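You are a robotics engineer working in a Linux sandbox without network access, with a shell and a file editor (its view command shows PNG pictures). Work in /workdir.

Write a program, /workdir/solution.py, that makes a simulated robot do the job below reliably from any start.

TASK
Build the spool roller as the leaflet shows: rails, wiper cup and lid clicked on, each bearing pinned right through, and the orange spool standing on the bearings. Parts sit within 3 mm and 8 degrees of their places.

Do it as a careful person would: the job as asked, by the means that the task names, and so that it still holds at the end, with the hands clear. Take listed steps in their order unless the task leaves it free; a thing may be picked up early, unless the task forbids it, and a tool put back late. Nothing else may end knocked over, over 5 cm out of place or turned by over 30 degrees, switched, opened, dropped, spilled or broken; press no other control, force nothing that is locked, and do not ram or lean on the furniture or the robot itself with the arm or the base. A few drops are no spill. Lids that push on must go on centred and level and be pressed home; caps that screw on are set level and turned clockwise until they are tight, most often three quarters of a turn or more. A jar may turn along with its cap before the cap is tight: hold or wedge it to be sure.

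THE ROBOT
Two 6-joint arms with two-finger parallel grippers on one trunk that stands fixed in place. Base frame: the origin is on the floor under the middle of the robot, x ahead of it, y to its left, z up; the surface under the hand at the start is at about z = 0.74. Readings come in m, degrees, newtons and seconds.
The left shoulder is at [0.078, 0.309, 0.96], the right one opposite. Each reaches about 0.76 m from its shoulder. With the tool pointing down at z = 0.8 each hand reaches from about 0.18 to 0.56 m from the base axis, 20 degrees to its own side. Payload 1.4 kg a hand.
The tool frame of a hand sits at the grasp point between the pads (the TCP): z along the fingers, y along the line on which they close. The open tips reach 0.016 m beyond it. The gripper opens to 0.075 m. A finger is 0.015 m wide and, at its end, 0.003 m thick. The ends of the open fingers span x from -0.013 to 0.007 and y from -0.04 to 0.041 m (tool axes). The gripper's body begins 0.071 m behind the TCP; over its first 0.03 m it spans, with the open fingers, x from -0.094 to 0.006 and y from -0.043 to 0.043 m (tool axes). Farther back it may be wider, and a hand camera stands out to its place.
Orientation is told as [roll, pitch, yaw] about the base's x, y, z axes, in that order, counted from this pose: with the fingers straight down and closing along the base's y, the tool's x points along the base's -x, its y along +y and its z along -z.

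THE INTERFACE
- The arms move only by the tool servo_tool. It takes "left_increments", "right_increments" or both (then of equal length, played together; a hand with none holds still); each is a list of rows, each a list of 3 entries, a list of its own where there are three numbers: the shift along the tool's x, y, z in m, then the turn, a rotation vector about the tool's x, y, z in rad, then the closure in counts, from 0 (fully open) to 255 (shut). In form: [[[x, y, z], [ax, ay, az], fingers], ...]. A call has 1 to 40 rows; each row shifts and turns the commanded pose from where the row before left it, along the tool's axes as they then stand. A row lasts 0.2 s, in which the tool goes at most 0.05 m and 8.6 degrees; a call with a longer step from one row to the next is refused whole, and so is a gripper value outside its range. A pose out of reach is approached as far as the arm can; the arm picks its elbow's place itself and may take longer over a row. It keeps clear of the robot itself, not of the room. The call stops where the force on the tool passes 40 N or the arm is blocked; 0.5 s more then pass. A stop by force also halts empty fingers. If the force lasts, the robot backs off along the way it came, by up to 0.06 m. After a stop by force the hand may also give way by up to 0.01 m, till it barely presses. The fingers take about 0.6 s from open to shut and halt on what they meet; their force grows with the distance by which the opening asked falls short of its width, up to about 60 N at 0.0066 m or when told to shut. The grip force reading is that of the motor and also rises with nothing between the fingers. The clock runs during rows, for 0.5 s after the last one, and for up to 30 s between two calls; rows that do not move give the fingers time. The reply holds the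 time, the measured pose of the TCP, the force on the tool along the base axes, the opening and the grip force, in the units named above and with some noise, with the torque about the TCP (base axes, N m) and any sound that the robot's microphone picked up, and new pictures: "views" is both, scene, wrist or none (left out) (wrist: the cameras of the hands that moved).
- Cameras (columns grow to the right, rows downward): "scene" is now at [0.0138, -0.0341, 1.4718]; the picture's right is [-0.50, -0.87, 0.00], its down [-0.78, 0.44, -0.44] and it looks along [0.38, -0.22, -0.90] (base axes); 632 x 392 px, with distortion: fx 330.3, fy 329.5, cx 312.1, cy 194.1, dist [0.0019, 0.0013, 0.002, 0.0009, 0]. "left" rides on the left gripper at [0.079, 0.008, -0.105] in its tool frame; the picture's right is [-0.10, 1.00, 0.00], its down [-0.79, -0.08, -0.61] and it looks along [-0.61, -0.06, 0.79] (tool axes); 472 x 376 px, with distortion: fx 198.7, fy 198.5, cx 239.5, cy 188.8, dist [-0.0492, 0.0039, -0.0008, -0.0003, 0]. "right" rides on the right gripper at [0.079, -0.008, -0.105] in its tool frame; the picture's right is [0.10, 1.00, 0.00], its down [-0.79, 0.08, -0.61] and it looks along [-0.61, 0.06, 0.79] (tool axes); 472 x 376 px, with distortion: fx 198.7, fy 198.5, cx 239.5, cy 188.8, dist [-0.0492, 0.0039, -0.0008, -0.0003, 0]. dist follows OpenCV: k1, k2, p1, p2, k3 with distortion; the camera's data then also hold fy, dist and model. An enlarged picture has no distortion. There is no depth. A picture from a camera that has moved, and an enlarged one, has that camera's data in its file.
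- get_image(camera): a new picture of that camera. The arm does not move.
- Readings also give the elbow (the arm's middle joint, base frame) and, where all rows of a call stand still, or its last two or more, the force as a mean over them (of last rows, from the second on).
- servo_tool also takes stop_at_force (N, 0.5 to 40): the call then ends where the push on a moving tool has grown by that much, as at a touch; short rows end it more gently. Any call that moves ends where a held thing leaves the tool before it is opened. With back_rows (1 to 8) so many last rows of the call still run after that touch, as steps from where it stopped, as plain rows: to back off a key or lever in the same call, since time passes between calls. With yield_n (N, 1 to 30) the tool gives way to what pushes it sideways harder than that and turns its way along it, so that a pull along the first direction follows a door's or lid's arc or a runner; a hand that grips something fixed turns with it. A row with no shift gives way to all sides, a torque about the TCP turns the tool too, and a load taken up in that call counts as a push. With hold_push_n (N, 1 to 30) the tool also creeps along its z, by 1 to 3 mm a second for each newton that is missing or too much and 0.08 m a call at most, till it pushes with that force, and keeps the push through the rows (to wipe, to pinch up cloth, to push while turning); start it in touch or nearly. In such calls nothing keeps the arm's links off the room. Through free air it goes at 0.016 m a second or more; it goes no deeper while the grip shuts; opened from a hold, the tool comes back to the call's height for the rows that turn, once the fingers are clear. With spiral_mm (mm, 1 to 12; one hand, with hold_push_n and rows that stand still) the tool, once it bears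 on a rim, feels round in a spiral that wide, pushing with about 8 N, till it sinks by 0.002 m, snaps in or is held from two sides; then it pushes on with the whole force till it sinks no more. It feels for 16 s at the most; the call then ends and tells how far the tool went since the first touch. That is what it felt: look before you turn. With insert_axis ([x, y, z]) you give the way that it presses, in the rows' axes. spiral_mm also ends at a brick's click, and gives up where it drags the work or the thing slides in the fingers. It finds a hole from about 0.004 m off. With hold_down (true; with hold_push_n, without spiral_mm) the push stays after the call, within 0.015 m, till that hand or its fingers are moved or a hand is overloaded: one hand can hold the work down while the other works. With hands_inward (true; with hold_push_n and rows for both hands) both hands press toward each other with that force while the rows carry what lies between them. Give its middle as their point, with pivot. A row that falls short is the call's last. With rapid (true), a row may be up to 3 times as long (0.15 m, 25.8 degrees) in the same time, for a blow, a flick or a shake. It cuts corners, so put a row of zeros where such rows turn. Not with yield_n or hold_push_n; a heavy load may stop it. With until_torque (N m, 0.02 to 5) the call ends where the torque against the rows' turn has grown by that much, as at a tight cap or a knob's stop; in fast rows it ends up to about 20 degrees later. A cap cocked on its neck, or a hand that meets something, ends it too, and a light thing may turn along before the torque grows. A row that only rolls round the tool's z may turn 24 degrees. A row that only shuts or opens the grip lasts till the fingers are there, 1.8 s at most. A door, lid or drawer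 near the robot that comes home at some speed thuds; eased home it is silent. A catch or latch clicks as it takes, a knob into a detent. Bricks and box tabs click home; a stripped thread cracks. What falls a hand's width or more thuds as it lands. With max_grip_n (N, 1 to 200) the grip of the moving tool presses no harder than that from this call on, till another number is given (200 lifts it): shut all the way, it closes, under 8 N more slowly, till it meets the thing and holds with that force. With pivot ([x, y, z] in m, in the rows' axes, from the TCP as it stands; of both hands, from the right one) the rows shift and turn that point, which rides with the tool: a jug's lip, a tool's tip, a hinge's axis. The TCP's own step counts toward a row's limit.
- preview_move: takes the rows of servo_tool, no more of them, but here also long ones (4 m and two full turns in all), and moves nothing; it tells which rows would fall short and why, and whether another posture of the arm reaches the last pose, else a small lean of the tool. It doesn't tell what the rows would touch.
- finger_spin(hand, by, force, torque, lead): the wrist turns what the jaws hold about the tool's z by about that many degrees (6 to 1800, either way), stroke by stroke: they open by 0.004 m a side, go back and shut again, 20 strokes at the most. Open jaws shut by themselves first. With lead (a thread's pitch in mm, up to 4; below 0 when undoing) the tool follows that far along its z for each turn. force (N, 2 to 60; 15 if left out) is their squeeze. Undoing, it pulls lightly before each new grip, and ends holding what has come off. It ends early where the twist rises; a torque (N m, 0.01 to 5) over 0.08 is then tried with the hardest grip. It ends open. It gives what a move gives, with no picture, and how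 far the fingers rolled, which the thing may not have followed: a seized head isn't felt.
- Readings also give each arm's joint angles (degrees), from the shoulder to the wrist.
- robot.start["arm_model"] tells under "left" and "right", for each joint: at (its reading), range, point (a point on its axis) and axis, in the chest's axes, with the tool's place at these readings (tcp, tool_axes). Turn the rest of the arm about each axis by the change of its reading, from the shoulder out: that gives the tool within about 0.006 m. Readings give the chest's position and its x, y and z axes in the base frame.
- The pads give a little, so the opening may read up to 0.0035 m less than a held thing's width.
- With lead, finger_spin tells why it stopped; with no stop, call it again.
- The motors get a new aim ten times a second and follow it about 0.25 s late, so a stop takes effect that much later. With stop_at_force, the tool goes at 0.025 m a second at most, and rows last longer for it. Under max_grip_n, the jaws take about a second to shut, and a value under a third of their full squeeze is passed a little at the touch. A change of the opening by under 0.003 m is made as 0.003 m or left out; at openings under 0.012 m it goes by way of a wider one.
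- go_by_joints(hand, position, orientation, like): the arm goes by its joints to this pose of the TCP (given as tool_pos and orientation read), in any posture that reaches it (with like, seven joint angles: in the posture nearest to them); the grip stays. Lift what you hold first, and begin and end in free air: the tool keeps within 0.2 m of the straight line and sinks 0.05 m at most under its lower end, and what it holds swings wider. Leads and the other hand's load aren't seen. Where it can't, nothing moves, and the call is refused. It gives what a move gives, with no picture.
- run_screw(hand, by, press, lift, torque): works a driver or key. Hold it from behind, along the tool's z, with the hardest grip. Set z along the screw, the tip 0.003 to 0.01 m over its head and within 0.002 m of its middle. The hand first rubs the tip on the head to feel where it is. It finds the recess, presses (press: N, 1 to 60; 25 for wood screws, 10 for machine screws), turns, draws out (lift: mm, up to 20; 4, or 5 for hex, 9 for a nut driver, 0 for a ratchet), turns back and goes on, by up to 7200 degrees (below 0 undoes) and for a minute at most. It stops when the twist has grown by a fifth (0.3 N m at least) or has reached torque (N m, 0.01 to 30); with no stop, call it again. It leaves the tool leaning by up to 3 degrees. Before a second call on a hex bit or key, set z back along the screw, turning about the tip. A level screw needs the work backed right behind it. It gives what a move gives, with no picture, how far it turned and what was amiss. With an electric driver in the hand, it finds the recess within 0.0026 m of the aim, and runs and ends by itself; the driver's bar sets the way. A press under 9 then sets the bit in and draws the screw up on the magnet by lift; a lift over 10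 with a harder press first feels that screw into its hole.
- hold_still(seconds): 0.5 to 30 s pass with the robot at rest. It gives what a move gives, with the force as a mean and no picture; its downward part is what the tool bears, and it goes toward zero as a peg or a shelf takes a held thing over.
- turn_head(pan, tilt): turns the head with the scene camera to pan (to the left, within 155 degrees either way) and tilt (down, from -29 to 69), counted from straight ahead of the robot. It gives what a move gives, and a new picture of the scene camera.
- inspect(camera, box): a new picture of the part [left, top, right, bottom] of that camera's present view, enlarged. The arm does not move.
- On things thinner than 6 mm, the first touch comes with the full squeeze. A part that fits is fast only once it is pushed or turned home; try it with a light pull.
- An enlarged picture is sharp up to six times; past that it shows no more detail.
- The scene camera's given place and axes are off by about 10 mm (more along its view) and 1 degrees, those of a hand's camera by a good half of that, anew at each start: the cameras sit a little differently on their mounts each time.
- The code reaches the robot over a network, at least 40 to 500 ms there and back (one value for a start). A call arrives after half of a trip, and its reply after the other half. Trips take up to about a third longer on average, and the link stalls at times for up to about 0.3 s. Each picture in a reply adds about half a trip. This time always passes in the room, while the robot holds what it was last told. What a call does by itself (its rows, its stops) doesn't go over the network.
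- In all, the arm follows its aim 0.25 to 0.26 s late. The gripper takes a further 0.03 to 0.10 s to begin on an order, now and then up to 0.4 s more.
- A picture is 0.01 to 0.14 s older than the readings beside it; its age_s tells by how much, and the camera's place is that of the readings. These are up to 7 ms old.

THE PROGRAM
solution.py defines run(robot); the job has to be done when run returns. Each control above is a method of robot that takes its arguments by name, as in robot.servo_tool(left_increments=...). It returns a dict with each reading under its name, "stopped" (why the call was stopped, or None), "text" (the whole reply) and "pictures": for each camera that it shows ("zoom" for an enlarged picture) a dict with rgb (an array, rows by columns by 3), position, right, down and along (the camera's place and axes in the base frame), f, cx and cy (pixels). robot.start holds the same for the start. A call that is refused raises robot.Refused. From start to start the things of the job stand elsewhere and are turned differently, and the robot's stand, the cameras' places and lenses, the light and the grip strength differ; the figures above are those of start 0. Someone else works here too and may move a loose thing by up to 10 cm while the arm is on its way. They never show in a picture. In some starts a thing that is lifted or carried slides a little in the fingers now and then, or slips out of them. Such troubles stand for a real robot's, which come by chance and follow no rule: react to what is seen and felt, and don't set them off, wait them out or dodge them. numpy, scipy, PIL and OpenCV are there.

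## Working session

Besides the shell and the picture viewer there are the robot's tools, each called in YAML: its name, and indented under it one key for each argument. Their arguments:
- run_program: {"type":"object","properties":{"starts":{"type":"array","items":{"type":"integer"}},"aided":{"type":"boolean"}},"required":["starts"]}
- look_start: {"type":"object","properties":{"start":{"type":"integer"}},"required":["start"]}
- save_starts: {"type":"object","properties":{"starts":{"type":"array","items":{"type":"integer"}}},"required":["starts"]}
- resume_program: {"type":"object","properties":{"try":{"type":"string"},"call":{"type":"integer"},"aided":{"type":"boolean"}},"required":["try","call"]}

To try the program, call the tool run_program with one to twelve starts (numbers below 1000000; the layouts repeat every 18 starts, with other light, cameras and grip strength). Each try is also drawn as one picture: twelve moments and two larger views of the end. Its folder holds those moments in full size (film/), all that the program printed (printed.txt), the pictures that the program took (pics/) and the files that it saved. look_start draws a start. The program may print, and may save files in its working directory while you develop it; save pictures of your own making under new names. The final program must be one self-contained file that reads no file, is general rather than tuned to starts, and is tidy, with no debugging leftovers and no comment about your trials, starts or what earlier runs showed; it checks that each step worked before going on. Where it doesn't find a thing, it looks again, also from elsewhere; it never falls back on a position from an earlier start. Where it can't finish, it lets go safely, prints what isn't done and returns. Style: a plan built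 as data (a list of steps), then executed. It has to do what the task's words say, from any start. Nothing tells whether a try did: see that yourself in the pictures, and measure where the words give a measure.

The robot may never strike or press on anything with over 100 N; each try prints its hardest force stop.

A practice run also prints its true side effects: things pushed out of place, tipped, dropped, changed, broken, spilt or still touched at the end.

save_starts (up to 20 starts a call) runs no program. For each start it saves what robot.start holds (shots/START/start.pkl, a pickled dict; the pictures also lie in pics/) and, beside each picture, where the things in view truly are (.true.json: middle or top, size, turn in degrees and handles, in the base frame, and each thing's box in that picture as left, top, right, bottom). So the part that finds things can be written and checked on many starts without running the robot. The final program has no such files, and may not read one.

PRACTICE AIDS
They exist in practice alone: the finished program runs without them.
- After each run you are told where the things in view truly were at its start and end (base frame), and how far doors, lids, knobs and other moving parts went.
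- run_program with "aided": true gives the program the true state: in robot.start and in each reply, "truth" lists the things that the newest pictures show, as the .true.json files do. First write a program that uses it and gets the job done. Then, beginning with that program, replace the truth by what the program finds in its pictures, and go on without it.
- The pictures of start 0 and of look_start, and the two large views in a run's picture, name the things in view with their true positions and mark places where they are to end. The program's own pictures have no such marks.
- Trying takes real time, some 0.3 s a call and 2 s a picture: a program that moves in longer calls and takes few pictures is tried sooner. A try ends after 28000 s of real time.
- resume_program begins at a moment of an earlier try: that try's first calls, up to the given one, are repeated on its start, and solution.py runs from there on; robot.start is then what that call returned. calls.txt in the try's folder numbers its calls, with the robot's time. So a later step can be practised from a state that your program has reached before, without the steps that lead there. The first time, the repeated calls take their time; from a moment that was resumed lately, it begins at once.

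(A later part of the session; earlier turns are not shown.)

```bash
cd /workdir && cat src/p3*.py src/p4*.py
```

```text
# ---------------------------------------------------------------- arms

STIFFNESS = np.array([80, 80, 80, 10, 10, 10.0])                  # N m per radian of each joint
FRICTION = np.radians([0.28, 0.25, 0.13, 0.15, 0.25, 0.25])        # how far each joint trails its aim
PLAY = np.radians(0.13)                                            # slack in the first joint's gear
SAG = np.array([0, -0.02, 0.03, -0.05, 0, 0])                      # flex per metre of lever
ERROR_SIZES = np.r_[[0.04] * 6, [0.015] * 3, [0.012] * 2, spread(1.2, 0.5)]
FINGERS_DOWN = turn(EY, 180)
REAL_JOINTS = [0, 1, 3, 4, 5, 6]
WIDE_OPEN = 75
STRIDE = 2.5                                                       # mm that a part is fed in at a time
MOST_LAG = 10                                                      # mm that it may stay behind its aim


def dragged(drag, step):
    """Where joints stand within their friction, from -1 to 1, after a step."""
    return drag + (np.sign(step) - drag) * (1 - np.exp(-(step / np.radians(0.4)) ** 2))


class Chain:
    """An arm's nominal kinematics, with the joints counted alike for both arms."""

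    def __init__(self, model, chest):
        axes, points = (np.array(model[key])[REAL_JOINTS] for key in ("axis", "point"))
        mirror = np.sign(axes[0, 2])
        self.signs, self.zero = np.array([mirror, 1, 1, 1, mirror, mirror]), np.array([0, 0, 0, 0, 90, 0])
        self.low, self.high = np.sort(np.radians(self.signs * (np.array(model["range"])[REAL_JOINTS].T - self.zero)), 0)
        self.origin = np.array(chest) + np.r_[points[0, :2], points[1, 2]]
        wrist = points[4] + axes[4] * ((points[3] - points[4]) @ axes[4])
        links = np.diff([np.r_[points[0, :2], points[1, 2]], *points[1:4], wrist], axis=0)
        self.lengths = np.linalg.norm(links, axis=1)
        self.bend = np.radians(model["at"][1] + model["at"][3] - angle(links[2], EZ))
        self.tip = np.array(model["tool_axes"]) @ (model["tcp"] - wrist)

    def reading(self, q):
        return np.insert(np.degrees(q) * self.signs + self.zero, 2, 0).tolist()

    def frames(self, q):
        """The tool's pose, and a point on and the direction of each joint's axis."""
        q = np.moveaxis(np.asarray(q), -1, 0)[..., None]
        out, side = np.cos(q[0]) * EX + np.sin(q[0]) * EY, np.cos(q[0]) * EY - np.sin(q[0]) * EX
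        points = [self.origin + 0 * out]
        for length, pitch in zip(self.lengths, (np.pi / 2, q[1], q[1] + q[2] - self.bend, q[1] + q[2] + q[3])):
            points.append(points[-1] + length * (np.sin(pitch) * out + np.cos(pitch) * EZ))
        R = spin(q[0] * EZ) @ spin(pitch * EY) @ spin(q[4] * EX)
        axes = [EZ + 0 * out, side, side, side, R[..., 0], R[..., 2]]
        R = R @ spin(q[5] * EZ)
        return pose(R, points[-1] + R @ self.tip), np.stack(points + points[-1:], -2), np.stack(axes, -2)

    def forward(self, q):
        return self.frames(q)[0]

    def levers(self, q, point=None):
        """How the tool's centre, or another point of it, moves with each joint."""
        T, points, axes = self.frames(q)
        return np.cross(axes, (T[..., :3, 3] if point is None else point)[..., None, :] - points)

    def inverse(self, T):
        """The joints for poses of the tool; not a number where the arm is too short."""
        wrist = T[..., :3, 3] - T[..., :3, :3] @ self.tip - self.origin
        heading = np.arctan2(wrist[..., 1], wrist[..., 0])
        R = spin(-heading[..., None] * EZ) @ T[..., :3, :3]
        pitch = np.arctan2(R[..., 0, 2], R[..., 2, 2]) % (2 * np.pi)
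        offset, upper, fore, hand = self.lengths
        out = np.hypot(wrist[..., 0], wrist[..., 1]) - offset - hand * np.sin(pitch)
        up = wrist[..., 2] - hand * np.cos(pitch)
        cosine = (out ** 2 + up ** 2 - upper ** 2 - fore ** 2) / (2 * upper * fore)
        elbow = np.arccos(np.where(np.abs(cosine) < 0.985, cosine, np.nan))
        shoulder = np.arctan2(out, up) - np.arctan2(fore * np.sin(elbow), upper + fore * np.cos(elbow))
        return np.stack([heading, shoulder, elbow + self.bend, pitch - shoulder - elbow - self.bend,
                         -np.arcsin(R[..., 1, 2].clip(-1, 1)), np.arctan2(R[..., 1, 0], R[..., 1, 1])], -1)

    def room(self, q):
        """Degrees left to the nearest joint limit."""
        return np.nan_to_num(np.degrees(np.minimum(q - self.low, self.high - q).min(-1)), nan=-90)


class Arm:
    """One arm with its camera. Poses are the true ones, in the frame that the mat gives."""

    def __init__(self, robot, side):
        self.robot, self.side, self.picture = robot, side, robot.start["pictures"][side]
        self.chain = Chain(robot.start["arm_model"][side], robot.start["chest position"])
        self.q = self.aim = self.motors = self.chain.inverse(self.read_pose(robot.start))
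        self.given_mount = inv(self.read_pose(robot.start)) @ camera_pose(self.picture)
        self.mount = self.given_mount
        self.errors, self.local, self.sightings = np.zeros(len(ERROR_SIZES)), np.eye(4), []
        self.drag = np.zeros(6)
        self.bias = np.zeros(6)         # how far each joint rests from its aim, friction aside
        self.closure, self.gap, self.squeeze, self.in_step = 0, WIDE_OPEN, 200, False
        self.heard = ""

    # ---- where the arm is

    def read_pose(self, reply):
        R = Rotation.from_euler("xyz", reply[self.side + "_orientation"], degrees=True).as_matrix()
        return pose(R, reply[self.side + "_tool_pos"]) @ FINGERS_DOWN

    def note(self, motors):
        q = np.r_[np.clip(self.q[0], motors[0] - PLAY, motors[0] + PLAY), motors[1:]]
        self.drag, self.q, self.motors = dragged(self.drag, q - self.q), q, motors

    def read(self, reply):
        self.note(self.chain.inverse(self.read_pose(reply)))
        self.gap = reply[self.side + "_finger_gap"] / MM
        self.heard += str(reply.get("heard") or "")
        log_reply(self, reply)  #D

    def flex(self, q, errors):
        return errors[:6] + (SAG + np.r_[0, errors[6:9], 0, 0]) * self.chain.levers(q)[..., 2]

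    def model(self, q, errors):
        return moved(self.chain.forward(q + self.flex(q, errors)), np.r_[errors[9:11], 0]) @ twist(errors[11:])

    def pose_at(self, q):
        return self.model(q, self.errors) @ self.local

    @property
    def pose(self):
        return self.pose_at(self.q)

    def miss(self, T, point):
        """The mm by which a point that rides with the tool is off the place that it has at the pose T."""
        return (apply(self.pose @ inv(T), point) - point) / MM

    def joints_for(self, T):
        true = self.chain.inverse(moved(T @ inv(twist(self.errors[11:]) @ self.local), -np.r_[self.errors[9:11], 0]))
        safe = np.nan_to_num(true)
        return true - self.flex(safe - self.flex(safe, self.errors), self.errors)

    def lean_into(self, q, force, point=None):
        """How far the joints' aims must lie beyond them for the tool to press with a force."""
        return self.chain.levers(np.nan_to_num(q), point) @ force / STIFFNESS

    def learn(self, seen):
        """Takes in a sighting of the tool's true pose and fits the arm's errors to all sightings."""
        self.sightings.append((self.q, seen))
        joints, poses = map(np.array, zip(*self.sightings[-40:]))
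        for _ in range(3):
            trials = self.errors + 1e-5 * np.eye(len(self.errors) + 1, len(self.errors), -1)
            misses = np.array([untwist(inv(self.model(joints, e)) @ poses) for e in trials]) / spread(0.8, 0.2)
            miss, J = misses[0].ravel(), (misses[1:] - misses[0]).reshape(len(self.errors), -1).T / 1e-5
            weights = 1 / np.sqrt(1 + (miss / 3) ** 2)
            self.errors = self.errors - np.linalg.solve(J.T * weights @ J + np.diag(ERROR_SIZES ** -2),
                                                        J.T * weights @ miss + self.errors / ERROR_SIZES ** 2)
        self.local = inv(self.model(self.q, self.errors)) @ seen

    # ---- looking

    def look(self, point, zoom):
        direction = apply(inv(self.pose @ self.mount), point)
        reply = self.robot.inspect(camera=self.side, box=picture_box(self.picture, direction, zoom))
        view = View(reply["pictures"]["zoom"])
        self.note(self.chain.inverse(view.T @ inv(self.given_mount)))
        view.T = self.pose @ self.mount
        keep_view(view, self, reply)  #D
        return view

    def take_bearings(self, view, origin):
        """Corrects the view and the arm's pose by the mat's lines; tells whether they could be read."""
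        T = locate_on_mat(view, origin, (15 if len(self.sightings) < 2 else 5) * MM)
        if T is not None:
            view.T = T
            self.learn(T @ inv(self.mount))
            log("   learn", self.side, "local", untwist(self.local) / spread(1, 1))  #D
        return T is not None

    def correct(self, view, change):
        """Takes it that things which seem to have changed so in the view have not, but the hand has."""
        view.T = inv(change) @ view.T
        self.local = self.local @ inv(self.pose) @ inv(change) @ self.pose

    def hand(self, whole=False):
        return hand_shape(round(self.gap), whole), self.pose

    def find_fingers(self):
        """Measures where the camera sits, from the outline of the open fingers."""
        view = self.look(apply(self.pose, -8 * MM * EZ), 2.2)
        frame = pose(view.T[:3, :3], self.pose[:3, 3])
        found = fit(view, [(finger_outline(self.gap), self.pose)], [], frame, spread((4, 4, 7), 0.3), seeds=8)
        if found.match > 0.6:
            self.mount = inv(found.change @ self.pose) @ view.T
        return found.match > 0.6

    # ---- moving

    def play(self, aims, pace=1.0, **options):
        """Leads the joints' aims through a list of postures; tells whether all of it was played."""
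        rows, last = [], self.chain.forward(self.aim)
        for aim in aims:
            aim = np.clip(aim, self.chain.low + 0.01, self.chain.high - 0.01)
            way = np.linspace(self.aim, aim, 9)
            steps = untwist(inv(self.chain.forward(way[:-1])) @ self.chain.forward(way[1:])) / spread(30, 6.5)
            count = int(8 * np.linalg.norm(steps.reshape(-1, 3), axis=1).max() / pace) + 1
            for T in self.chain.forward(np.linspace(self.aim, aim, count + 1)[1:]):
                step = untwist(inv(last) @ T).tolist()
                rows.append([step[:3], step[3:], self.closure])
                last = T
            self.aim = aim
        for first in range(0, len(rows), 40):
            reply = self.robot.servo_tool(**{self.side + "_increments": rows[first:first + 40]}, **options)
            self.read(reply)
            if reply["stopped"] or " short" in reply["text"]:
                self.aim, self.bias, self.in_step = self.q, np.zeros(6), False
                return False
        return True

    def get_in_step(self):
        """After a stop the robot's own aim is only roughly known: in free air, gives it a new one."""
        if not self.in_step:
            aim = np.clip(self.q, self.chain.low + 0.03, self.chain.high - 0.03)
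            T = self.chain.forward(aim) @ inv(FINGERS_DOWN)
            self.read(self.robot.go_by_joints(
                hand=self.side, position=T[:3, 3].tolist(), like=self.chain.reading(aim),
                orientation=Rotation.from_matrix(T[:3, :3]).as_euler("xyz", degrees=True).tolist()))
            self.aim, self.bias, self.in_step = aim, np.zeros(6), True

    def aims_along(self, way):
        """Aims that carry the joints through the postures in spite of their friction."""
        aims, q, drag = [], self.q, self.drag
        for goal in way:
            drag = dragged(drag, goal - q)
            self.bias = self.bias * np.exp(-np.abs(goal - q).max() / np.radians(15))
            aims.append(goal + self.bias + FRICTION * drag)
            q = goal
        return aims

    def play_freely(self, aims, pace=1.0):
        """Plays aims in free air, and learns by how much the joints stay behind."""
        done = self.play(aims, pace)
        if done:
            self.bias = np.clip(self.aim - self.q - FRICTION * self.drag, -0.03, 0.03)
        return done

    def follow(self, way, pace=1.0):
        return self.play_freely(self.aims_along(way), pace)

    def line_to(self, T, step=12 * MM):
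        start = self.pose
        x = untwist(inv(start) @ T)
        count = int(max(np.linalg.norm(x[:3]) / step, np.linalg.norm(x[3:]) / 0.08)) + 1
        way = self.joints_for(start @ twist(np.linspace(0, 1, count + 1)[1:, None] * x))
        if self.chain.room(way).min() < -1.5:
            raise Trouble("a straight move leaves the arm's reach")
        return way

    def move(self, T):
        return self.follow(self.line_to(T))

    def nudge(self, offset):
        aim = self.chain.inverse(moved(self.chain.forward(self.aim), 0.7 * offset))
        if np.isnan(aim).any():
            return False
        heading = np.sign(aim[0] - self.aim[0]) * min(1, abs(aim[0] - self.aim[0]) / np.radians(0.06))
        aim[0] += 0.7 * (PLAY * heading - abs(heading) * (self.motors[0] - self.q[0]))
        return self.play_freely([aim])

    def settle(self, T, point, tolerance, tries=4):
        """Moves to a pose and corrects until a point there is within the tolerance (mm along x, y, z)."""
        done = is_near(self.pose, T, 2.5, 0.8) or self.move(T)
        for _ in range(tries):
            miss = self.miss(T, point)
            log("   settle", miss)  #D
            if not done or np.linalg.norm(miss / tolerance) < 1:
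                break
            done = self.nudge(-miss * MM)
        if not done:
            raise Trouble("the arm was stopped")

    def feed(self, T, point, way, mouth, goal, twisting=0):
        """Feeds a held part along a way towards the pose T, in short steps that each steer it back
        onto the line, and wiggles it where it sticks. The part enters at mouth mm from T; the feed
        ends at goal mm from T, or when it presses with a few newtons. Gives the mm that are left."""
        ring = circle((0, 0, 0), way, 1, 5)
        fading = np.minimum(1, np.arange(8, 0, -1) / 4)[:, None]
        lag, advance = 0, STRIDE
        for k in range(30):
            miss = self.miss(T, point)
            left = -miss @ way
            log("   feed left %.1f" % left, miss + left * way, "lag %.1f" % lag, "rot", untwist(self.pose @ inv(T))[3:] * 57.3)  #D
            if left < goal or lag > MOST_LAG:
                break
            astray = left > mouth + 0.5 and np.linalg.norm(miss + left * way) > 0.9 and k < 8
            step = 0.3 if astray else min(STRIDE, left - goal + 1)
            here, ahead = self.joints_for(moved(T, -np.outer((left, left - step), way) * MM))
            aims = [self.aim + 0.6 * (here - self.q) + ahead - here]
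            if left < mouth + 0.5 and advance < 0.5 * step and lag > 1.5:
                wiggle = ring[(np.arange(8) + k) % 5] * fading
                poses = moved(self.chain.forward(aims[0]), wiggle * min(4, 1.5 + lag / 3) * MM)
                poses = poses @ turn(EZ, twisting * wiggle @ ring[0])
                aims = [*self.chain.inverse(poses), *aims]
            if np.isnan(aims).any() or not self.play(aims):
                break
            advance = left + self.miss(T, point) @ way
            lag = max(0, lag + step - advance) if left < mouth + 2 else 0
        return -self.miss(T, point) @ way

    def press(self, T, force, point, steps=1):
        """Aims at a pose, and beyond it so that a point there presses with a force."""
        q = self.joints_for(T)
        goal = self.aims_along([q])[0] + self.lean_into(q, force, point)
        return self.play(np.linspace(self.aim, goal, steps + 1)[1:])

    def set_fingers(self, gap, squeeze=200, aim=None):
        """Brings the fingers to a gap in mm (0 shuts them), with at most the squeeze in newtons."""
        self.closure = round(255 * (1 - min(gap, WIDE_OPEN) / WIDE_OPEN))
        options = {"max_grip_n": squeeze} if squeeze != self.squeeze else {}
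        self.squeeze = squeeze
        self.play([self.aim if aim is None else aim] * 2, **options)


# ---------------------------------------------------------------- parts, grips and seats

@dataclass
class Grip:
    hold: np.ndarray        # the part's pose in the tool's frame
    width: float            # mm
    cost: float = 0.0
    for_fitting: bool = True


def grip(anchor, closing, approach, pad, width, **more):
    """The grip that puts a point of the part (mm) between the pads at pad (the tool's x and z, mm)."""
    R = np.c_[np.cross(closing, approach), closing, approach]
    return Grip(shift(pad[0], 0, pad[1]) @ inv(pose(R, np.array(anchor) * MM)), width, **more)


def from_above(lean):
    return spin(-np.radians(lean) * EY) @ -EZ


def all_round(anchor, closing, pad, width, step=15):
    """Grips from every side, for taking a part out of a tight spot or turning it over."""
    return [grip(anchor, closing, spin(np.radians(a) * closing) @ np.cross(closing, EX), pad, width,
                 cost=1.0, for_fitting=False) for a in range(0, 360, step)]


@dataclass
class Rest:
    """A way for a part to lie on the bench."""
    turned: np.ndarray
    yaws: range
    lift: float = 0         # mm that a holder keeps it off the table
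    holder: Shape = None
    steady: bool = True     # whether the part may be set down like this
    lit_above: float = -1   # mm over the table from where it shows its colour


@dataclass(eq=False)
class Kind:
    name: str
    colour: str
    shape: Shape
    symmetries: np.ndarray
    rests: list
    grips: list
    squeeze: float = 200
    rolls: tuple = (0,)     # degrees by which the fingers may meet it askew, and set it straight as they shut

    @property
    def centre(self):
        return (self.shape.skin.min(0) + self.shape.skin.max(0)) / 2

    @property
    def size(self):
        return np.ptp(self.shape.skin, axis=0).max()

    def resting(self, rest):
        """The part's pose when it rests over the origin of the table's plane."""
        T = rest.turned @ pose(p=-self.centre)
        return moved(T, (rest.lift * MM - apply(T, self.shape.skin)[:, 2].min()) * EZ)


UPRIGHT, ON_EDGE, UPSIDE_DOWN = np.eye(4), turn(EX, 90), turn(EX, 180)
ANY_WAY, HALF_ROUND, ALL_ROUND = range(1), range(0, 180, 10), range(0, 360, 10)
ROUND = turn(EZ, np.arange(0, 360, 5))
ROUND_BOTH_WAYS = np.concatenate([ROUND, UPSIDE_DOWN @ ROUND])
LEANS = range(0, 50, 5)
CUP_RESTS = [Rest(UPRIGHT, ANY_WAY), Rest(ON_EDGE, ALL_ROUND), Rest(UPSIDE_DOWN, ANY_WAY, steady=False)]

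BASE = Kind("base", "pale", base_shape(), UPRIGHT[None], [Rest(UPRIGHT, ALL_ROUND)], [])
RAIL = Kind(
    "rail", "blue", rail_shape(), turn(EZ, [0, 180]),
    [Rest(UPRIGHT, HALF_ROUND), Rest(ON_EDGE, ALL_ROUND), Rest(turn(EY, 90), ALL_ROUND),
     Rest(UPSIDE_DOWN, HALF_ROUND, steady=False)],
    [*(grip((x, 0, 20), EY, from_above(a), (-2, 6), 20.5, cost=abs(x) / 20) for a in LEANS for x in (0, -12)),
     *(g for x in (-40, 0, 40) for g in all_round((x, 0, 18), EY, (-2, 7), 20.5)),
     *(g for closing in (EZ, -EZ) for g in all_round((25, 0, 17.75), closing, (-1, 10), 35.5))],
    rolls=(0, -7, 7, -14, 14))
BEARING = Kind(
    "bearing", "pale", bearing_shape(), ROUND_BOTH_WAYS,
    [Rest(ON_EDGE, HALF_ROUND, 3, Shape().box((-32, 32), (-14, 14), (0, 12)), lit_above=27),
     Rest(ON_EDGE, HALF_ROUND, lit_above=24), Rest(UPRIGHT, ANY_WAY)],
    [grip((0, 0, 0), EZ, EX, (1.5, 14.5), 9),
     *(grip((0, 0, 0), EY, from_above(a), (x, 14), 30, cost=1.0, for_fitting=False)
       for a, x in ((45, 3.5), (55, 3.5), (35, 3.5), (-35, -4.5)))])
PIN = Kind(
    "pin", "pale", pin_shape(), ROUND,
    [Rest(ON_EDGE, ALL_ROUND, 11, Shape().box((-24, 24), (-17, 14), (0, 4)).box((-8, 8), (-11, -6), (0, 19))),
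     Rest(turn(EX, 99), ALL_ROUND), Rest(UPRIGHT, ANY_WAY, steady=False)],
    [*(grip((0, 0, -8.5), EY, from_above(90 + a), (-0.5, 10.5), 16, cost=abs(a - 15) / 20) for a in (5, 10, 12, 15, 20)),
     *all_round((0, 0, -5), EY, (0, 11.5), 16)])
CUP = Kind("cup", "green", cup_shape(), ROUND, CUP_RESTS,
           [*(grip((0, 0, 13), EY, from_above(a), (0, 8), 29.5) for a in LEANS),
            *all_round((0, 0, 13), EY, (0, 8), 29.5)])
PLUG = Kind("plug", "yellow", plug_shape(), ROUND_BOTH_WAYS, [Rest(UPRIGHT, ANY_WAY), Rest(ON_EDGE, HALF_ROUND)],
            [grip((0, 0, 7), EY, from_above(a), (1, 11), 18.9) for a in LEANS], squeeze=12)
LID = Kind("lid", "green", lid_shape(), ROUND, CUP_RESTS,
           [*(grip((0, 0, 12), EY, from_above(a), (0, 8), 29.5) for a in LEANS),
            *all_round((0, 0, 10), EY, (0, 10), 29.5)])
SPOOL = Kind(
    "spool", "orange", spool_shape(), ROUND_BOTH_WAYS,
    [Rest(ON_EDGE, HALF_ROUND, 6, Shape().box((-53, 53), (-28, 28), (0, 26))), Rest(ON_EDGE, HALF_ROUND, steady=False)],
    [grip((0, 0, 0), EZ, EX, (-3, 50), 44)])
KINDS = [BASE, RAIL, SPOOL, CUP, LID, PLUG, PIN, BEARING]


@dataclass(eq=False)
class Part:
    kind: Kind
    pose: np.ndarray

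    @property
    def body(self):
        return self.kind.shape, self.pose

    @property
    def middle(self):
        return apply(self.pose, self.kind.centre)


@dataclass(eq=False)
class Seat:
    """A step of the plan: where a part belongs, in the base plate's frame, and how it gets there."""
    name: str
    kind: Kind
    pose: np.ndarray
    way_in: np.ndarray
    travel: float           # mm from the first touch to the seat
    let_go: float = 0       # mm short of the seat where the fingers may leave it
    clicks: bool = False    # it is pressed until it snaps
    pinched: bool = False   # it is started by hand, and then pinched home between the fingertips
    play: float = 0         # mm that it may stand proud until the next part presses it in
    keyed: bool = False     # a square socket underneath has to meet a square peg

    @property
    def symmetries(self):
        return turn(EZ, range(0, 360, 90)) if self.keyed else self.kind.symmetries

    @property
    def side(self):
        return np.sign(self.pose[1, 3])

    def stand_off(self, frame):
        """The way from the seat to where the part waits while the hand looks."""
        return (12 * EZ - frame[:3, :3] @ self.way_in * (self.travel + 8)) * MM


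DECK, RAIL_WIDTH, PIN_HEAD = 11.7, 20.5, 12
AXLE = DECK + 27
SIDES = {"left": 1, "right": -1}
CORNERS = [(f"{end} {side}", x, y) for side, y in SIDES.items() for end, x in (("far", 65), ("near", -19))]

PLAN = [
    *(Seat(f"{side} rail", RAIL, shift(23, 20.5 * y, DECK), -EZ, 9, clicks=True) for side, y in SIDES.items()),
    *(Seat(f"{name} bearing", BEARING, shift(x, 20.5 * y, AXLE - 0.7) @ ON_EDGE, -EZ, 24.2, let_go=14)
      for name, x, y in CORNERS),
    *(Seat(f"{name} pin", PIN, shift(x, 30.75 * y, AXLE) @ turn(EX, 90 * y), -y * EY, 23, let_go=13, pinched=True)
      for name, x, y in CORNERS),
    Seat("wiper cup", CUP, shift(-71, 0, DECK), -EZ, 9, clicks=True, keyed=True),
    Seat("felt plug", PLUG, shift(-71, 0, DECK + 25), -EZ, 17, let_go=4, play=4),
    Seat("wiper lid", LID, shift(-71, 0, DECK + 22), -EZ, 16, clicks=True),
    Seat("spool", SPOOL, shift(23, 0, AXLE + 73.9) @ ON_EDGE, -EZ, 14),
]
```

```bash
cd /workdir && sed -n 255,292p src/p1_geom.py; cat src/p5*.py src/p6*.py
```

```text
def leaflet_shape():
    return Shape().prism([(0, -210, 0), (0, 210, 0), (148.5, 210, 257), (148.5, -210, 257)], (3, 0, 0))


def on_both_fingers(gap, *corners):
    return [[(x, side * (y + gap / 2), z) for x, y, z in corners] for side in (-1, 1)]


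def finger_outline(gap):
    """The edges of the fingers that the hand's camera sees, in the tool's frame."""
    s = Shape()
    for line in (((6, -0.1, 15.2), (-7.3, -0.1, 15.2), (-44.9, 1.8, -28)), ((6, 3, 14.5), (6, 6.1, -3)),
                 ((6, 7.85, -12), (6, 15.4, -30)), ((6, 0.9, 15.5), (6, 2, 15.5))):
        for corners in on_both_fingers(gap, *line):
            s.path(corners)
    return s


@lru_cache(None)
def hand_shape(gap, whole=False):
    """The fingers at an opening in mm and the gripper's plate, in the tool's frame; the whole hand
    has its motors and its camera too."""
    s = Shape().box((-94, 8), (-44, 44), (-100, -68), 14)
    knee = ((6.5, 0, -10), (6.5, 7.5, -10), (-29.5, 0, -10), (-29.5, 4, -10))
    for corners in on_both_fingers(gap, (6.3, 0, 15.5), (6.3, 3, 15.5), (-7.3, 0, 15.5), (-7.3, 2.5, 15.5), *knee):
        s.solid(corners, 2.5)
    for corners in on_both_fingers(gap, *knee, (9, 0, -65), (9, 30, -65), (-78, 0, -65), (-78, 12, -65)):
        s.solid(corners, 7)
    for corners in on_both_fingers(gap, *product((-94, 8), (0, 29), (-78, -65))):
        s.solid(corners, 12)
    if whole:
        s.box((-91, -10), (-30, 30), (-260, -100), 22).box((-140, -40), (-40, 40), (-240, -170), 30)
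        s.box((-10, 80), (-14, 14), (-134, -120), 18).box((75, 110), (-22, 22), (-140, -103), 14)
    return s


# ---------------------------------------------------------------- finding the parts

def largest_patch(mask):
    labels, count = ndimage.label(mask)
    return labels == np.bincount(labels[mask], minlength=2).argmax() if count else mask


def mat_bounds(view):
    """The mat's least and greatest x and y."""
    patch = largest_patch(ndimage.binary_opening(view.mat, iterations=int(view.f / 300) + 1))
    if patch.sum() < 500:
        raise Trouble("the mat is not in view")
    points = view.ground(np.argwhere(patch)[:, ::-1])[:, :2]
    return np.percentile(points, (0.5, 99.5), axis=0)


def bench_view(robot, pan):
    """The head camera's whole picture, and a sharp one of the mat, pieced together from enlarged ones."""
    whole = robot.turn_head(pan=pan, tilt=55)["pictures"]["scene"]
    overview = View(whole)
    xs, ys = (mat_bounds(overview) + [(-0.07, -0.1), (0.01, 0.17)]).T
    corners = overview.pixels(np.array(list(product(xs, ys, (TABLE, TABLE + 0.06)))))
    low, high = corners.min(0).clip(0), np.minimum(corners.max(0), overview.size)
    zoom = min(6, 1250 / overview.f)
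    tile = overview.size / zoom
    size, centre = tuple(((high - low) * zoom).astype(int)), (overview.centre - low) * zoom
    rgb = np.zeros(size[::-1] + (3,), np.uint8)
    counts = np.ceil((high - low) / (tile - 8)).astype(int)
    for corner in product(*map(np.linspace, low - 4, high + 4 - tile, counts)):
        corner = np.clip(corner, 0, overview.size - tile)
        piece = robot.inspect(camera="scene", box=[*corner.tolist(), *(corner + tile).tolist()])["pictures"]["zoom"]
        (left, top), (right, bottom) = corner.astype(int), (corner + tile).astype(int)
        gain = whole["rgb"][top:bottom, left:right].mean((0, 1)) / piece["rgb"].mean((0, 1))
        scale = overview.f * zoom / piece["f"]
        placing = np.c_[scale * np.eye(2), centre - scale * np.array([piece["cx"], piece["cy"]])]
        cv2.warpAffine((piece["rgb"] * gain).clip(0, 255).astype(np.uint8), placing, size, rgb,
                       cv2.INTER_LINEAR, cv2.BORDER_TRANSPARENT)
    return overview, View(dict(whole, rgb=rgb, f=overview.f * zoom, cx=centre[0], cy=centre[1]))


def find_leaflet(view, bounds):
    guess = pose(p=(bounds[1, 0], bounds[:, 1].mean(), TABLE))
    shape = leaflet_shape()
    fits = [fit(view, [(shape, T)], [], T, spread((20, 30, 0.1), (0.1, 0.1, 6)))
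            for T in (guess @ shift(y=y) for y in (-120, -40, 40, 120))]
    best = int(np.argmax([f.match for f in fits]))
    log("  leaflet", [round(f.match, 2) for f in fits])  #D
    return shape, fits[best].change @ guess @ shift(y=(-120, -40, 40, 120)[best])


TINTS = {"mat": (-0.29, -0.12), "grey": (0, -0.03), "wood": (0.26, -0.32), "yellow": (0.11, -0.68),
         "orange": (0.56, -0.66), "blue": (-0.6, 0.16), "green": (-0.28, -0.52)}


def colour_masks(view):
    """Sorts the pixels by the logarithms of red and blue over green."""
    logs = np.log(blur(view.rgb, 1) + 6)
    nearest = np.argmin([np.linalg.norm(logs[..., ::2] - logs[..., 1:2] - t, axis=2) for t in TINTS.values()], 0)
    masks = {name: nearest == k for k, name in enumerate(TINTS)}
    shade = logs[..., 1] - np.median(logs[..., 1][view.mat] if view.mat.any() else logs[..., 1])
    return dict(masks, pale=masks["grey"] & (shade > -0.05), dark=~view.mat & (shade < -0.25) | (shade < -0.9))


def filled(view, hulls, corner, size):
    """The pixels that convex hulls cover in a window of the view."""
    mask = np.zeros(tuple(size)[::-1], np.uint8)
    for hull in hulls:
        pixels = (view.pixels(hull) - corner).clip(-5000, 5000)
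        cv2.fillConvexPoly(mask, cv2.convexHull(np.round(4 * pixels).astype(np.int32)), 1, shift=2)
    return mask


def silhouette(view, bodies):
    return filled(view, [apply(T, hull) for shape, T in bodies for hull in shape.hulls], (0, 0), view.size)


def stamp(view, mask, kind, T, lit_above):
    """How well a kind's silhouette fits the mask near a pose, and the pose where it fits best."""
    middle = apply(T, kind.centre)
    scale = view.f / np.linalg.norm(middle - view.eye)
    hulls = [points[points[:, 2] > TABLE + lit_above * MM] for points in (apply(T, h) for h in kind.shape.hulls)]
    outline = view.pixels(np.vstack(hulls))
    corner = np.floor(outline.min(0) - 4 * MM * scale).astype(int)
    size = np.ceil(outline.max(0) + 4 * MM * scale).astype(int) - corner
    reach = int(0.4 * kind.size * scale)
    window = cv2.warpAffine(mask, np.c_[np.eye(2), reach - corner], tuple((size + 2 * reach).tolist()))
    scores = cv2.matchTemplate(window, filled(view, hulls, corner, size), cv2.TM_CCOEFF_NORMED)
    _, score, _, where = cv2.minMaxLoc(scores)
    return score, moved(T, view.ground(view.pixels(middle) + where - reach, middle[2] - TABLE) - middle)


def explained(view, body):
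    """The share of the picture's edges within a body's silhouette that are the body's own."""
    near = np.zeros(view.size[::-1], np.uint8)
    near[tuple(np.round(view.pixels(visible_edges(view, [body], [], 1)[0])).astype(int).T[::-1])] = 1
    inside = cv2.erode(silhouette(view, [body]), np.ones((3, 3))) > 0
    strength = (np.sqrt(view.tensor(1)[inside][:, ::2].sum(1)) - 0.12).clip(0, 0.3)
    return (strength @ cv2.dilate(near, np.ones((4, 4)))[inside] + 1) / (strength.sum() + 1)


@dataclass
class Find:
    score: float
    part: Part
    holders: list


def examine(view, masks, kind, pixel, others):
    """The ways in which the patch around a pixel could be a part of the given kind."""
    finds = []
    for rest in kind.rests:
        resting = kind.resting(rest)
        foot = view.ground(pixel, apply(resting, kind.centre)[2]) * (1, 1, 0) + TABLE * EZ
        score, T = max((stamp(view, masks[kind.colour], kind, moved(turn(EZ, yaw) @ resting, foot), rest.lit_above)
                        for yaw in rest.yaws), key=lambda found: found[0])
        holders = [(rest.holder, T @ inv(resting))] if rest.holder else []
        around = silhouette(view, holders) > silhouette(view, [(kind.shape, T)])
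        if score > 0.4 and masks["dark"][around].sum() >= 0.25 * around.sum():
            finds.append(Find(score - 0.15 * (not rest.steady), Part(kind, T), holders))
            if holders:
                break
    finds = [find for find in finds if find.score > max(f.score for f in finds) - 0.2]
    for find in finds:
        found = fit(view, [find.part.body], others + find.holders, pose(p=find.part.middle),
                    spread((2.5, 2.5, 0.2), (0.2, 0.2, 6)), seeds=2)
        find.part.pose = found.change @ find.part.pose
        log("    ", kind.name, find.part.middle / MM, "stamp %.2f match %.2f expl %.2f" % (find.score, found.match, explained(view, find.part.body) if found.count >= 20 else 0))  #D
        find.holders = [(shape, found.change @ T) for shape, T in find.holders]
        find.score = (find.score + 2 * found.match + explained(view, find.part.body)) / 4 if found.count >= 20 else 0
    return finds


def find_parts(view, wanted, known, bounds):
    """Finds as many as it can of the wanted kinds, within the bounds and apart from the known bodies."""
    wanted, known, masks, finds = list(wanted), list(known), colour_masks(view), []
    scale = view.f / (view.eye[2] - TABLE) / 1.3
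    brush = cv2.getStructuringElement(cv2.MORPH_ELLIPSE, (2 * round(1.3 * MM * scale) + 1,) * 2)
    for group in ([BASE], [RAIL], [SPOOL], [CUP, LID], [PLUG], [PIN, BEARING]):
        colour = group[0].colour
        while any(kind in wanted for kind in group):
            free = masks[colour] > cv2.dilate(silhouette(view, known), brush)
            masks[colour] = cv2.morphologyEx(free.astype(np.uint8), cv2.MORPH_OPEN, brush)
            _, _, sizes, pixels = cv2.connectedComponentsWithStats(masks[colour])
            readings = []
            for area, pixel in zip(sizes[1:, 4], pixels[1:]):
                point = view.ground(pixel, 10 * MM)
                breadth = np.sqrt(area) * np.linalg.norm(point - view.eye) / view.f
                if ((bounds[0] < point[:2]) & (point[:2] < bounds[1])).all():
                    options = [find for kind in group if kind in wanted and 0.2 < breadth / kind.size < 1.6
                               for find in examine(view, masks, kind, pixel, known)]
                    readings += sorted(options, key=lambda find: -find.score)[:1]
            before = len(finds)
            for find in sorted(readings, key=lambda find: -find.score):
                apart = all(np.linalg.norm(find.part.middle - other.part.middle) > 14 * MM for other in finds)
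                if find.score > 0.55 and find.part.kind in wanted and apart:
                    wanted.remove(find.part.kind)
                    known.append(find.part.body)
                    finds.append(find)
            if len(finds) == before:
                break
    return finds


# ---------------------------------------------------------------- choosing grips and ways

LOOK_BACK = 55      # mm that the hand stands back from a part to look at it
BACK_OFF = 40       # mm that it draws back after letting go
LIFT = 30           # mm that a part is lifted straight up
SLACK = 6           # mm between each open finger and the part
EASE = 2.5          # mm by which each finger leaves a part that is seated
HARDEST_PUSH = 32   # newtons
DETOUR = 2.5        # the cost of setting a part down on the way


def clearance(points, bodies):
    """The least distance of points from the table and from the bodies."""
    least = points[:, 2].min() - TABLE
    for shape, T in bodies:
        least = min(least, shape.distance(apply(inv(T), points)))
    return least


def hand_is_clear(poses, gap, bodies, margin=0):
    """Whether the hand keeps off everything; the farther from the fingertips, the wider the berth."""
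    skin = hand_shape(round(gap), True).skin
    back = -skin[:, 2] / MM
    return all(clearance(apply(np.array(poses), skin[zone]).reshape(-1, 3), bodies) >= (berth + margin) * MM
               for zone, berth in ((back <= 11, 1), ((back > 11) & (back <= 60), 2.5), (back > 60, 5)))


def awkwardness(arm, poses, lift=0 * EZ, back=0, force=0 * EZ):
    """The cost of tool poses from which an arm also has to lift, to stand back, and to press."""
    outline = np.vstack(hand_shape(20, True).hulls)
    tilt = angle(poses[..., :3, 2], -EZ)
    usable = tilt < 62
    usable[usable] = (poses[usable][:, 2, :3] @ outline.T).min(1) + poses[usable][:, 2, 3] > TABLE
    costs, poses = np.full(usable.shape, np.inf), poses[usable]
    if len(poses):
        q, lifted, behind = arm.joints_for(np.array([poses, moved(poses, lift), poses @ shift(z=-back)]))
        room = arm.chain.room(np.array([q, lifted, behind])).min(0)
        room = np.minimum(room, arm.chain.room(q + arm.lean_into(q, force)) + 3)
        wrist = np.degrees(q[:, 4:]) / (60, 120)
        cost = (tilt[usable] / 30) ** 2 + 3 * np.exp(-room.clip(0) / 5) + (wrist ** 2).sum(1)
        costs[usable] = np.where(room > 2.5, cost, np.inf)
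    return costs


def cheapest(poses, costs, is_clear):
    for k in np.argsort(costs)[:24]:
        if np.isfinite(costs[k]) and is_clear(poses[k]):
            return costs[k], poses[k]
    return np.inf, None


def best_pick(arm, kind, place, grip, bodies, rolls=(0,)):
    """The cost and the tool's pose for taking a part from a place, or for setting it down there."""
    poses = (place @ kind.symmetries @ inv(grip.hold))[:, None] @ shift(z=8) @ turn(EX, rolls) @ shift(z=-8)
    costs = awkwardness(arm, poses, LIFT * MM * EZ, LOOK_BACK) + np.abs(rolls) / 7
    return cheapest(poses.reshape(-1, 4, 4), costs.ravel(), lambda T: hand_is_clear(
        [T @ shift(z=-d) for d in (0, 10, 25, LOOK_BACK)], grip.width + 2 * SLACK, bodies))


def best_fitting(arm, seat, frame, grip, bodies):
    """The cost and the tool's pose for putting a held part on its seat."""
    way_in = frame[:3, :3] @ seat.way_in
    poses = frame @ seat.pose @ seat.symmetries @ inv(grip.hold)
    out, end = seat.stand_off(frame), -way_in * seat.let_go * MM
    costs = awkwardness(arm, poses, out, BACK_OFF, way_in * 25 * seat.clicks)
    return cheapest(poses, costs, lambda T: hand_is_clear(
        [moved(T, out), *(moved(T, end) @ shift(z=-d) for d in (0, 15, BACK_OFF))], grip.width + 2 * EASE, bodies))


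def best_pinch(arm, seat, frame, out, bodies):
    """The cost and the tool's pose for straddling a rail and the head of a pin that is out by some mm.
    The hand is rolled a little, so that the inner fingertip stays above the pin's tip."""
    middle = frame @ pose(p=seat.pose[:3, 3]) @ shift(y=seat.side * (out + PIN_HEAD - RAIL_WIDTH) / 2)
    poses = middle @ turn(EY, -np.array(LEANS)) @ turn(EX, -6 * seat.side) @ FINGERS_DOWN @ shift(z=-18.5)
    return cheapest(poses, awkwardness(arm, poses, back=BACK_OFF), lambda T: hand_is_clear(
        [T, T @ shift(z=-BACK_OFF)], RAIL_WIDTH + PIN_HEAD + out + 10, bodies))


def vantage(arm, target, height, turned, bodies):
    """A pose in free air from which the hand's camera sees the bench around a target."""
    lean, roll, yaw = turned
    way = (target - arm.chain.origin) * (1, 1, 0)
    spot = arm.chain.origin + unit(way) * np.clip(np.linalg.norm(way) - 0.06, 0.28, 0.39 + 0.003 * lean)
    T = (pose(p=(*spot[:2], TABLE + height * MM)) @ turn(EZ, np.degrees(np.arctan2(way[1], way[0])))
         @ turn(EY, -lean) @ turn(EX, roll * SIDES[arm.side]) @ turn(EZ, yaw * SIDES[arm.side]) @ FINGERS_DOWN)
    while T[2, 3] < TABLE + 0.22 and not hand_is_clear([T], WIDE_OPEN, bodies, 24):
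        T = moved(T, 0.02 * EZ)
    return T


def meeting(holder, viewer, hold, spot, bodies):
    """Tool poses, low over the bench, at which one hand shows the underside of a part to the other's camera."""
    side = SIDES[holder.side]
    for height, yaw, back in product((80, 110, 140, 180), (20, 35, 5), (0, 40)):
        frame = pose(p=spot) @ shift(-back, 40 * side, height) @ turn(EZ, -side * yaw)
        shown = frame @ turn(EX, -65 * side) @ inv(hold)
        looking = frame @ shift(y=-75 * side, z=-5) @ turn(EZ, 90 * side) @ turn(EY, -52) @ FINGERS_DOWN
        if all(arm.chain.room(arm.joints_for(T)) > 6 and hand_is_clear([T], gap, bodies, 16)
               for arm, T, gap in ((holder, shown, 30), (viewer, looking, WIDE_OPEN))):
            return shown, looking
    raise Trouble("the hands have no room to meet")


def free_spots(arms, part, bounds, bodies):
    """A few places on the mat, well apart, where both arms can reach a part that is set down."""
    xs, ys = (np.arange(low + 0.035, high - 0.035, 0.02) for low, high in bounds.T)
    spots = np.array([(x, y, TABLE) for x, y in product(xs, ys)])
    ground = np.vstack([apply(T, shape.skin) for shape, T in bodies])[:, :2]
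    room = KDTree(ground).query(spots[:, :2])[0] - part.kind.size / 2
    reach = np.max([np.linalg.norm((spots - arm.chain.origin)[:, :2], axis=1) for arm in arms], 0)
    merit = np.minimum(room, 0.045) - 0.5 * reach.clip(0.42) - 0.05 * np.linalg.norm(spots - part.middle, axis=1)
    chosen = []
    for k in np.argsort(-merit):
        if len(chosen) < 6 and room[k] > 8 * MM and all(np.linalg.norm(spots[k] - s) > 0.07 for s in chosen):
            chosen.append(spots[k])
    return chosen


def stopping_places(kind, spots):
    return [moved(turn(EZ, yaw) @ kind.resting(rest), spot) for spot in spots for rest in kind.rests
            if rest.steady and not rest.holder for yaw in rest.yaws[::2]]


@dataclass
class Carry:
    cost: float
    part: Part
    arm: Arm
    grip: Grip
    stop: np.ndarray        # where the part is set down to be taken anew, or None if it goes to its seat
    mishaps: int = 0


def plan_carry(arms, part, seat, frame, spots, bodies):
    """The first carry of the cheapest route from a part's place to its seat, or None. Places and grips
    form a graph; a link's cost is first guessed without regard to obstacles, and checked once it is used."""
    kind = part.kind
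    hands = [(arm, g) for arm in arms for g in kind.grips if spots or g.for_fitting]
    places = [part.pose] + stopping_places(kind, spots)
    turned = np.array(places)[:, None] @ kind.symmetries[::1 + len(kind.symmetries) // 36]
    guesses = np.array([awkwardness(arm, turned @ inv(g.hold), LIFT * MM * EZ, LOOK_BACK).min(1) for arm, g in hands])
    extra = np.array([0.01 + g.cost for _, g in hands])
    count, end = len(places), len(places) + len(hands)
    links = np.full((end + 1, end + 1), np.inf)
    links[:count, count:end] = guesses.T + extra
    links[count:end, 1:count] = guesses[:, 1:] + DETOUR
    links[count:end, end] = [0.01 if g.for_fitting else np.inf for _, g in hands]
    checked = set()
    while len(checked) < 400:
        costs, before = dijkstra(links, indices=0, return_predecessors=True)
        if not np.isfinite(costs[end]):
            break
        route = [end]
        while route[0]:
            route.insert(0, before[route[0]])
        unchecked = [link for link in map(tuple, map(sorted, zip(route, route[1:]))) if link not in checked]
        if not unchecked:
            return Carry(costs[end], part, *hands[route[1] - count], None if route[2] == end else places[route[2]])
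        a, b = unchecked[-1] if unchecked[-1][1] == end else unchecked[0]
        checked.add((a, b))
        if b == end:
            arm, g = hands[a - count]
            links[a, b] = 0.01 + max(best_fitting(arm, seat, frame, replace(g, hold=g.hold @ turn(EZ, key)), bodies)[0]
                                     for key in range(0, 90 if seat.keyed else 1, 15))
        else:
            arm, g = hands[b - count]
            cost = best_pick(arm, kind, places[a], g, bodies, (0,) if a else kind.rolls)[0]
            links[a, b], links[b, a] = cost + extra[b - count], cost + DETOUR if a else np.inf
    log("   no route", len(checked))  #D
    return None


def way_through_air(arm, goal, load, bodies):
    """Postures from where the arm is to the goal, as low as keeps the hand and its load clear."""
    skin = np.vstack([hand_shape(round(arm.gap), True).skin, *(apply(T, s.skin) for s, T in load)])
    ends = np.array([arm.q, arm.joints_for(goal)])
    if not arm.chain.room(ends[1]) > -1:
        raise Trouble("a place is out of the arm's reach")
    up = np.zeros((2, 6))
    up[:, 1:3] = EZ @ np.linalg.pinv(arm.chain.levers(ends)[:, 1:3], rcond=0.05)
    at_ends = [clearance(apply(T, skin), bodies) for T in arm.pose_at(ends)]
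    best, widest = None, -np.inf
    for rise in ((0, 0), (20, 20), (40, 40), (0, 60), (60, 0), (70, 70), (40, 120), (120, 40), (120, 120), (180, 180)):
        tops = np.clip(ends + up * np.array(rise)[:, None] * MM, arm.chain.low + 0.03, arm.chain.high - 0.03)
        corners = [ends[0], *tops, ends[1]]
        way = np.vstack([np.linspace(a, b, int(np.abs((b - a) * STIFFNESS ** 0.5).max() / 0.3) + 2)[1:]
                         for a, b in zip(corners, corners[1:]) if np.abs(b - a).max() > 1e-6] or ends[1:])
        poses = arm.pose_at(way)
        from_ends = np.linalg.norm(poses[:, None, :3, 3] - arm.pose_at(ends)[:, :3, 3], axis=2)
        wanted = np.minimum((at_ends + 0.15 * from_ends).min(1) - 1.5 * MM, (28 if load else 20) * MM)
        spare = np.inf
        for T, need in zip(poses, wanted):
            spare = min(spare, clearance(apply(T, skin), bodies) - need)
            if spare < widest:
                break
        if spare > widest:
            best, widest = way, spare
        if widest >= 0:
            break
    log("   way rise", rise, "spare %.1f" % (widest / MM), len(best))  #D
    return best
```

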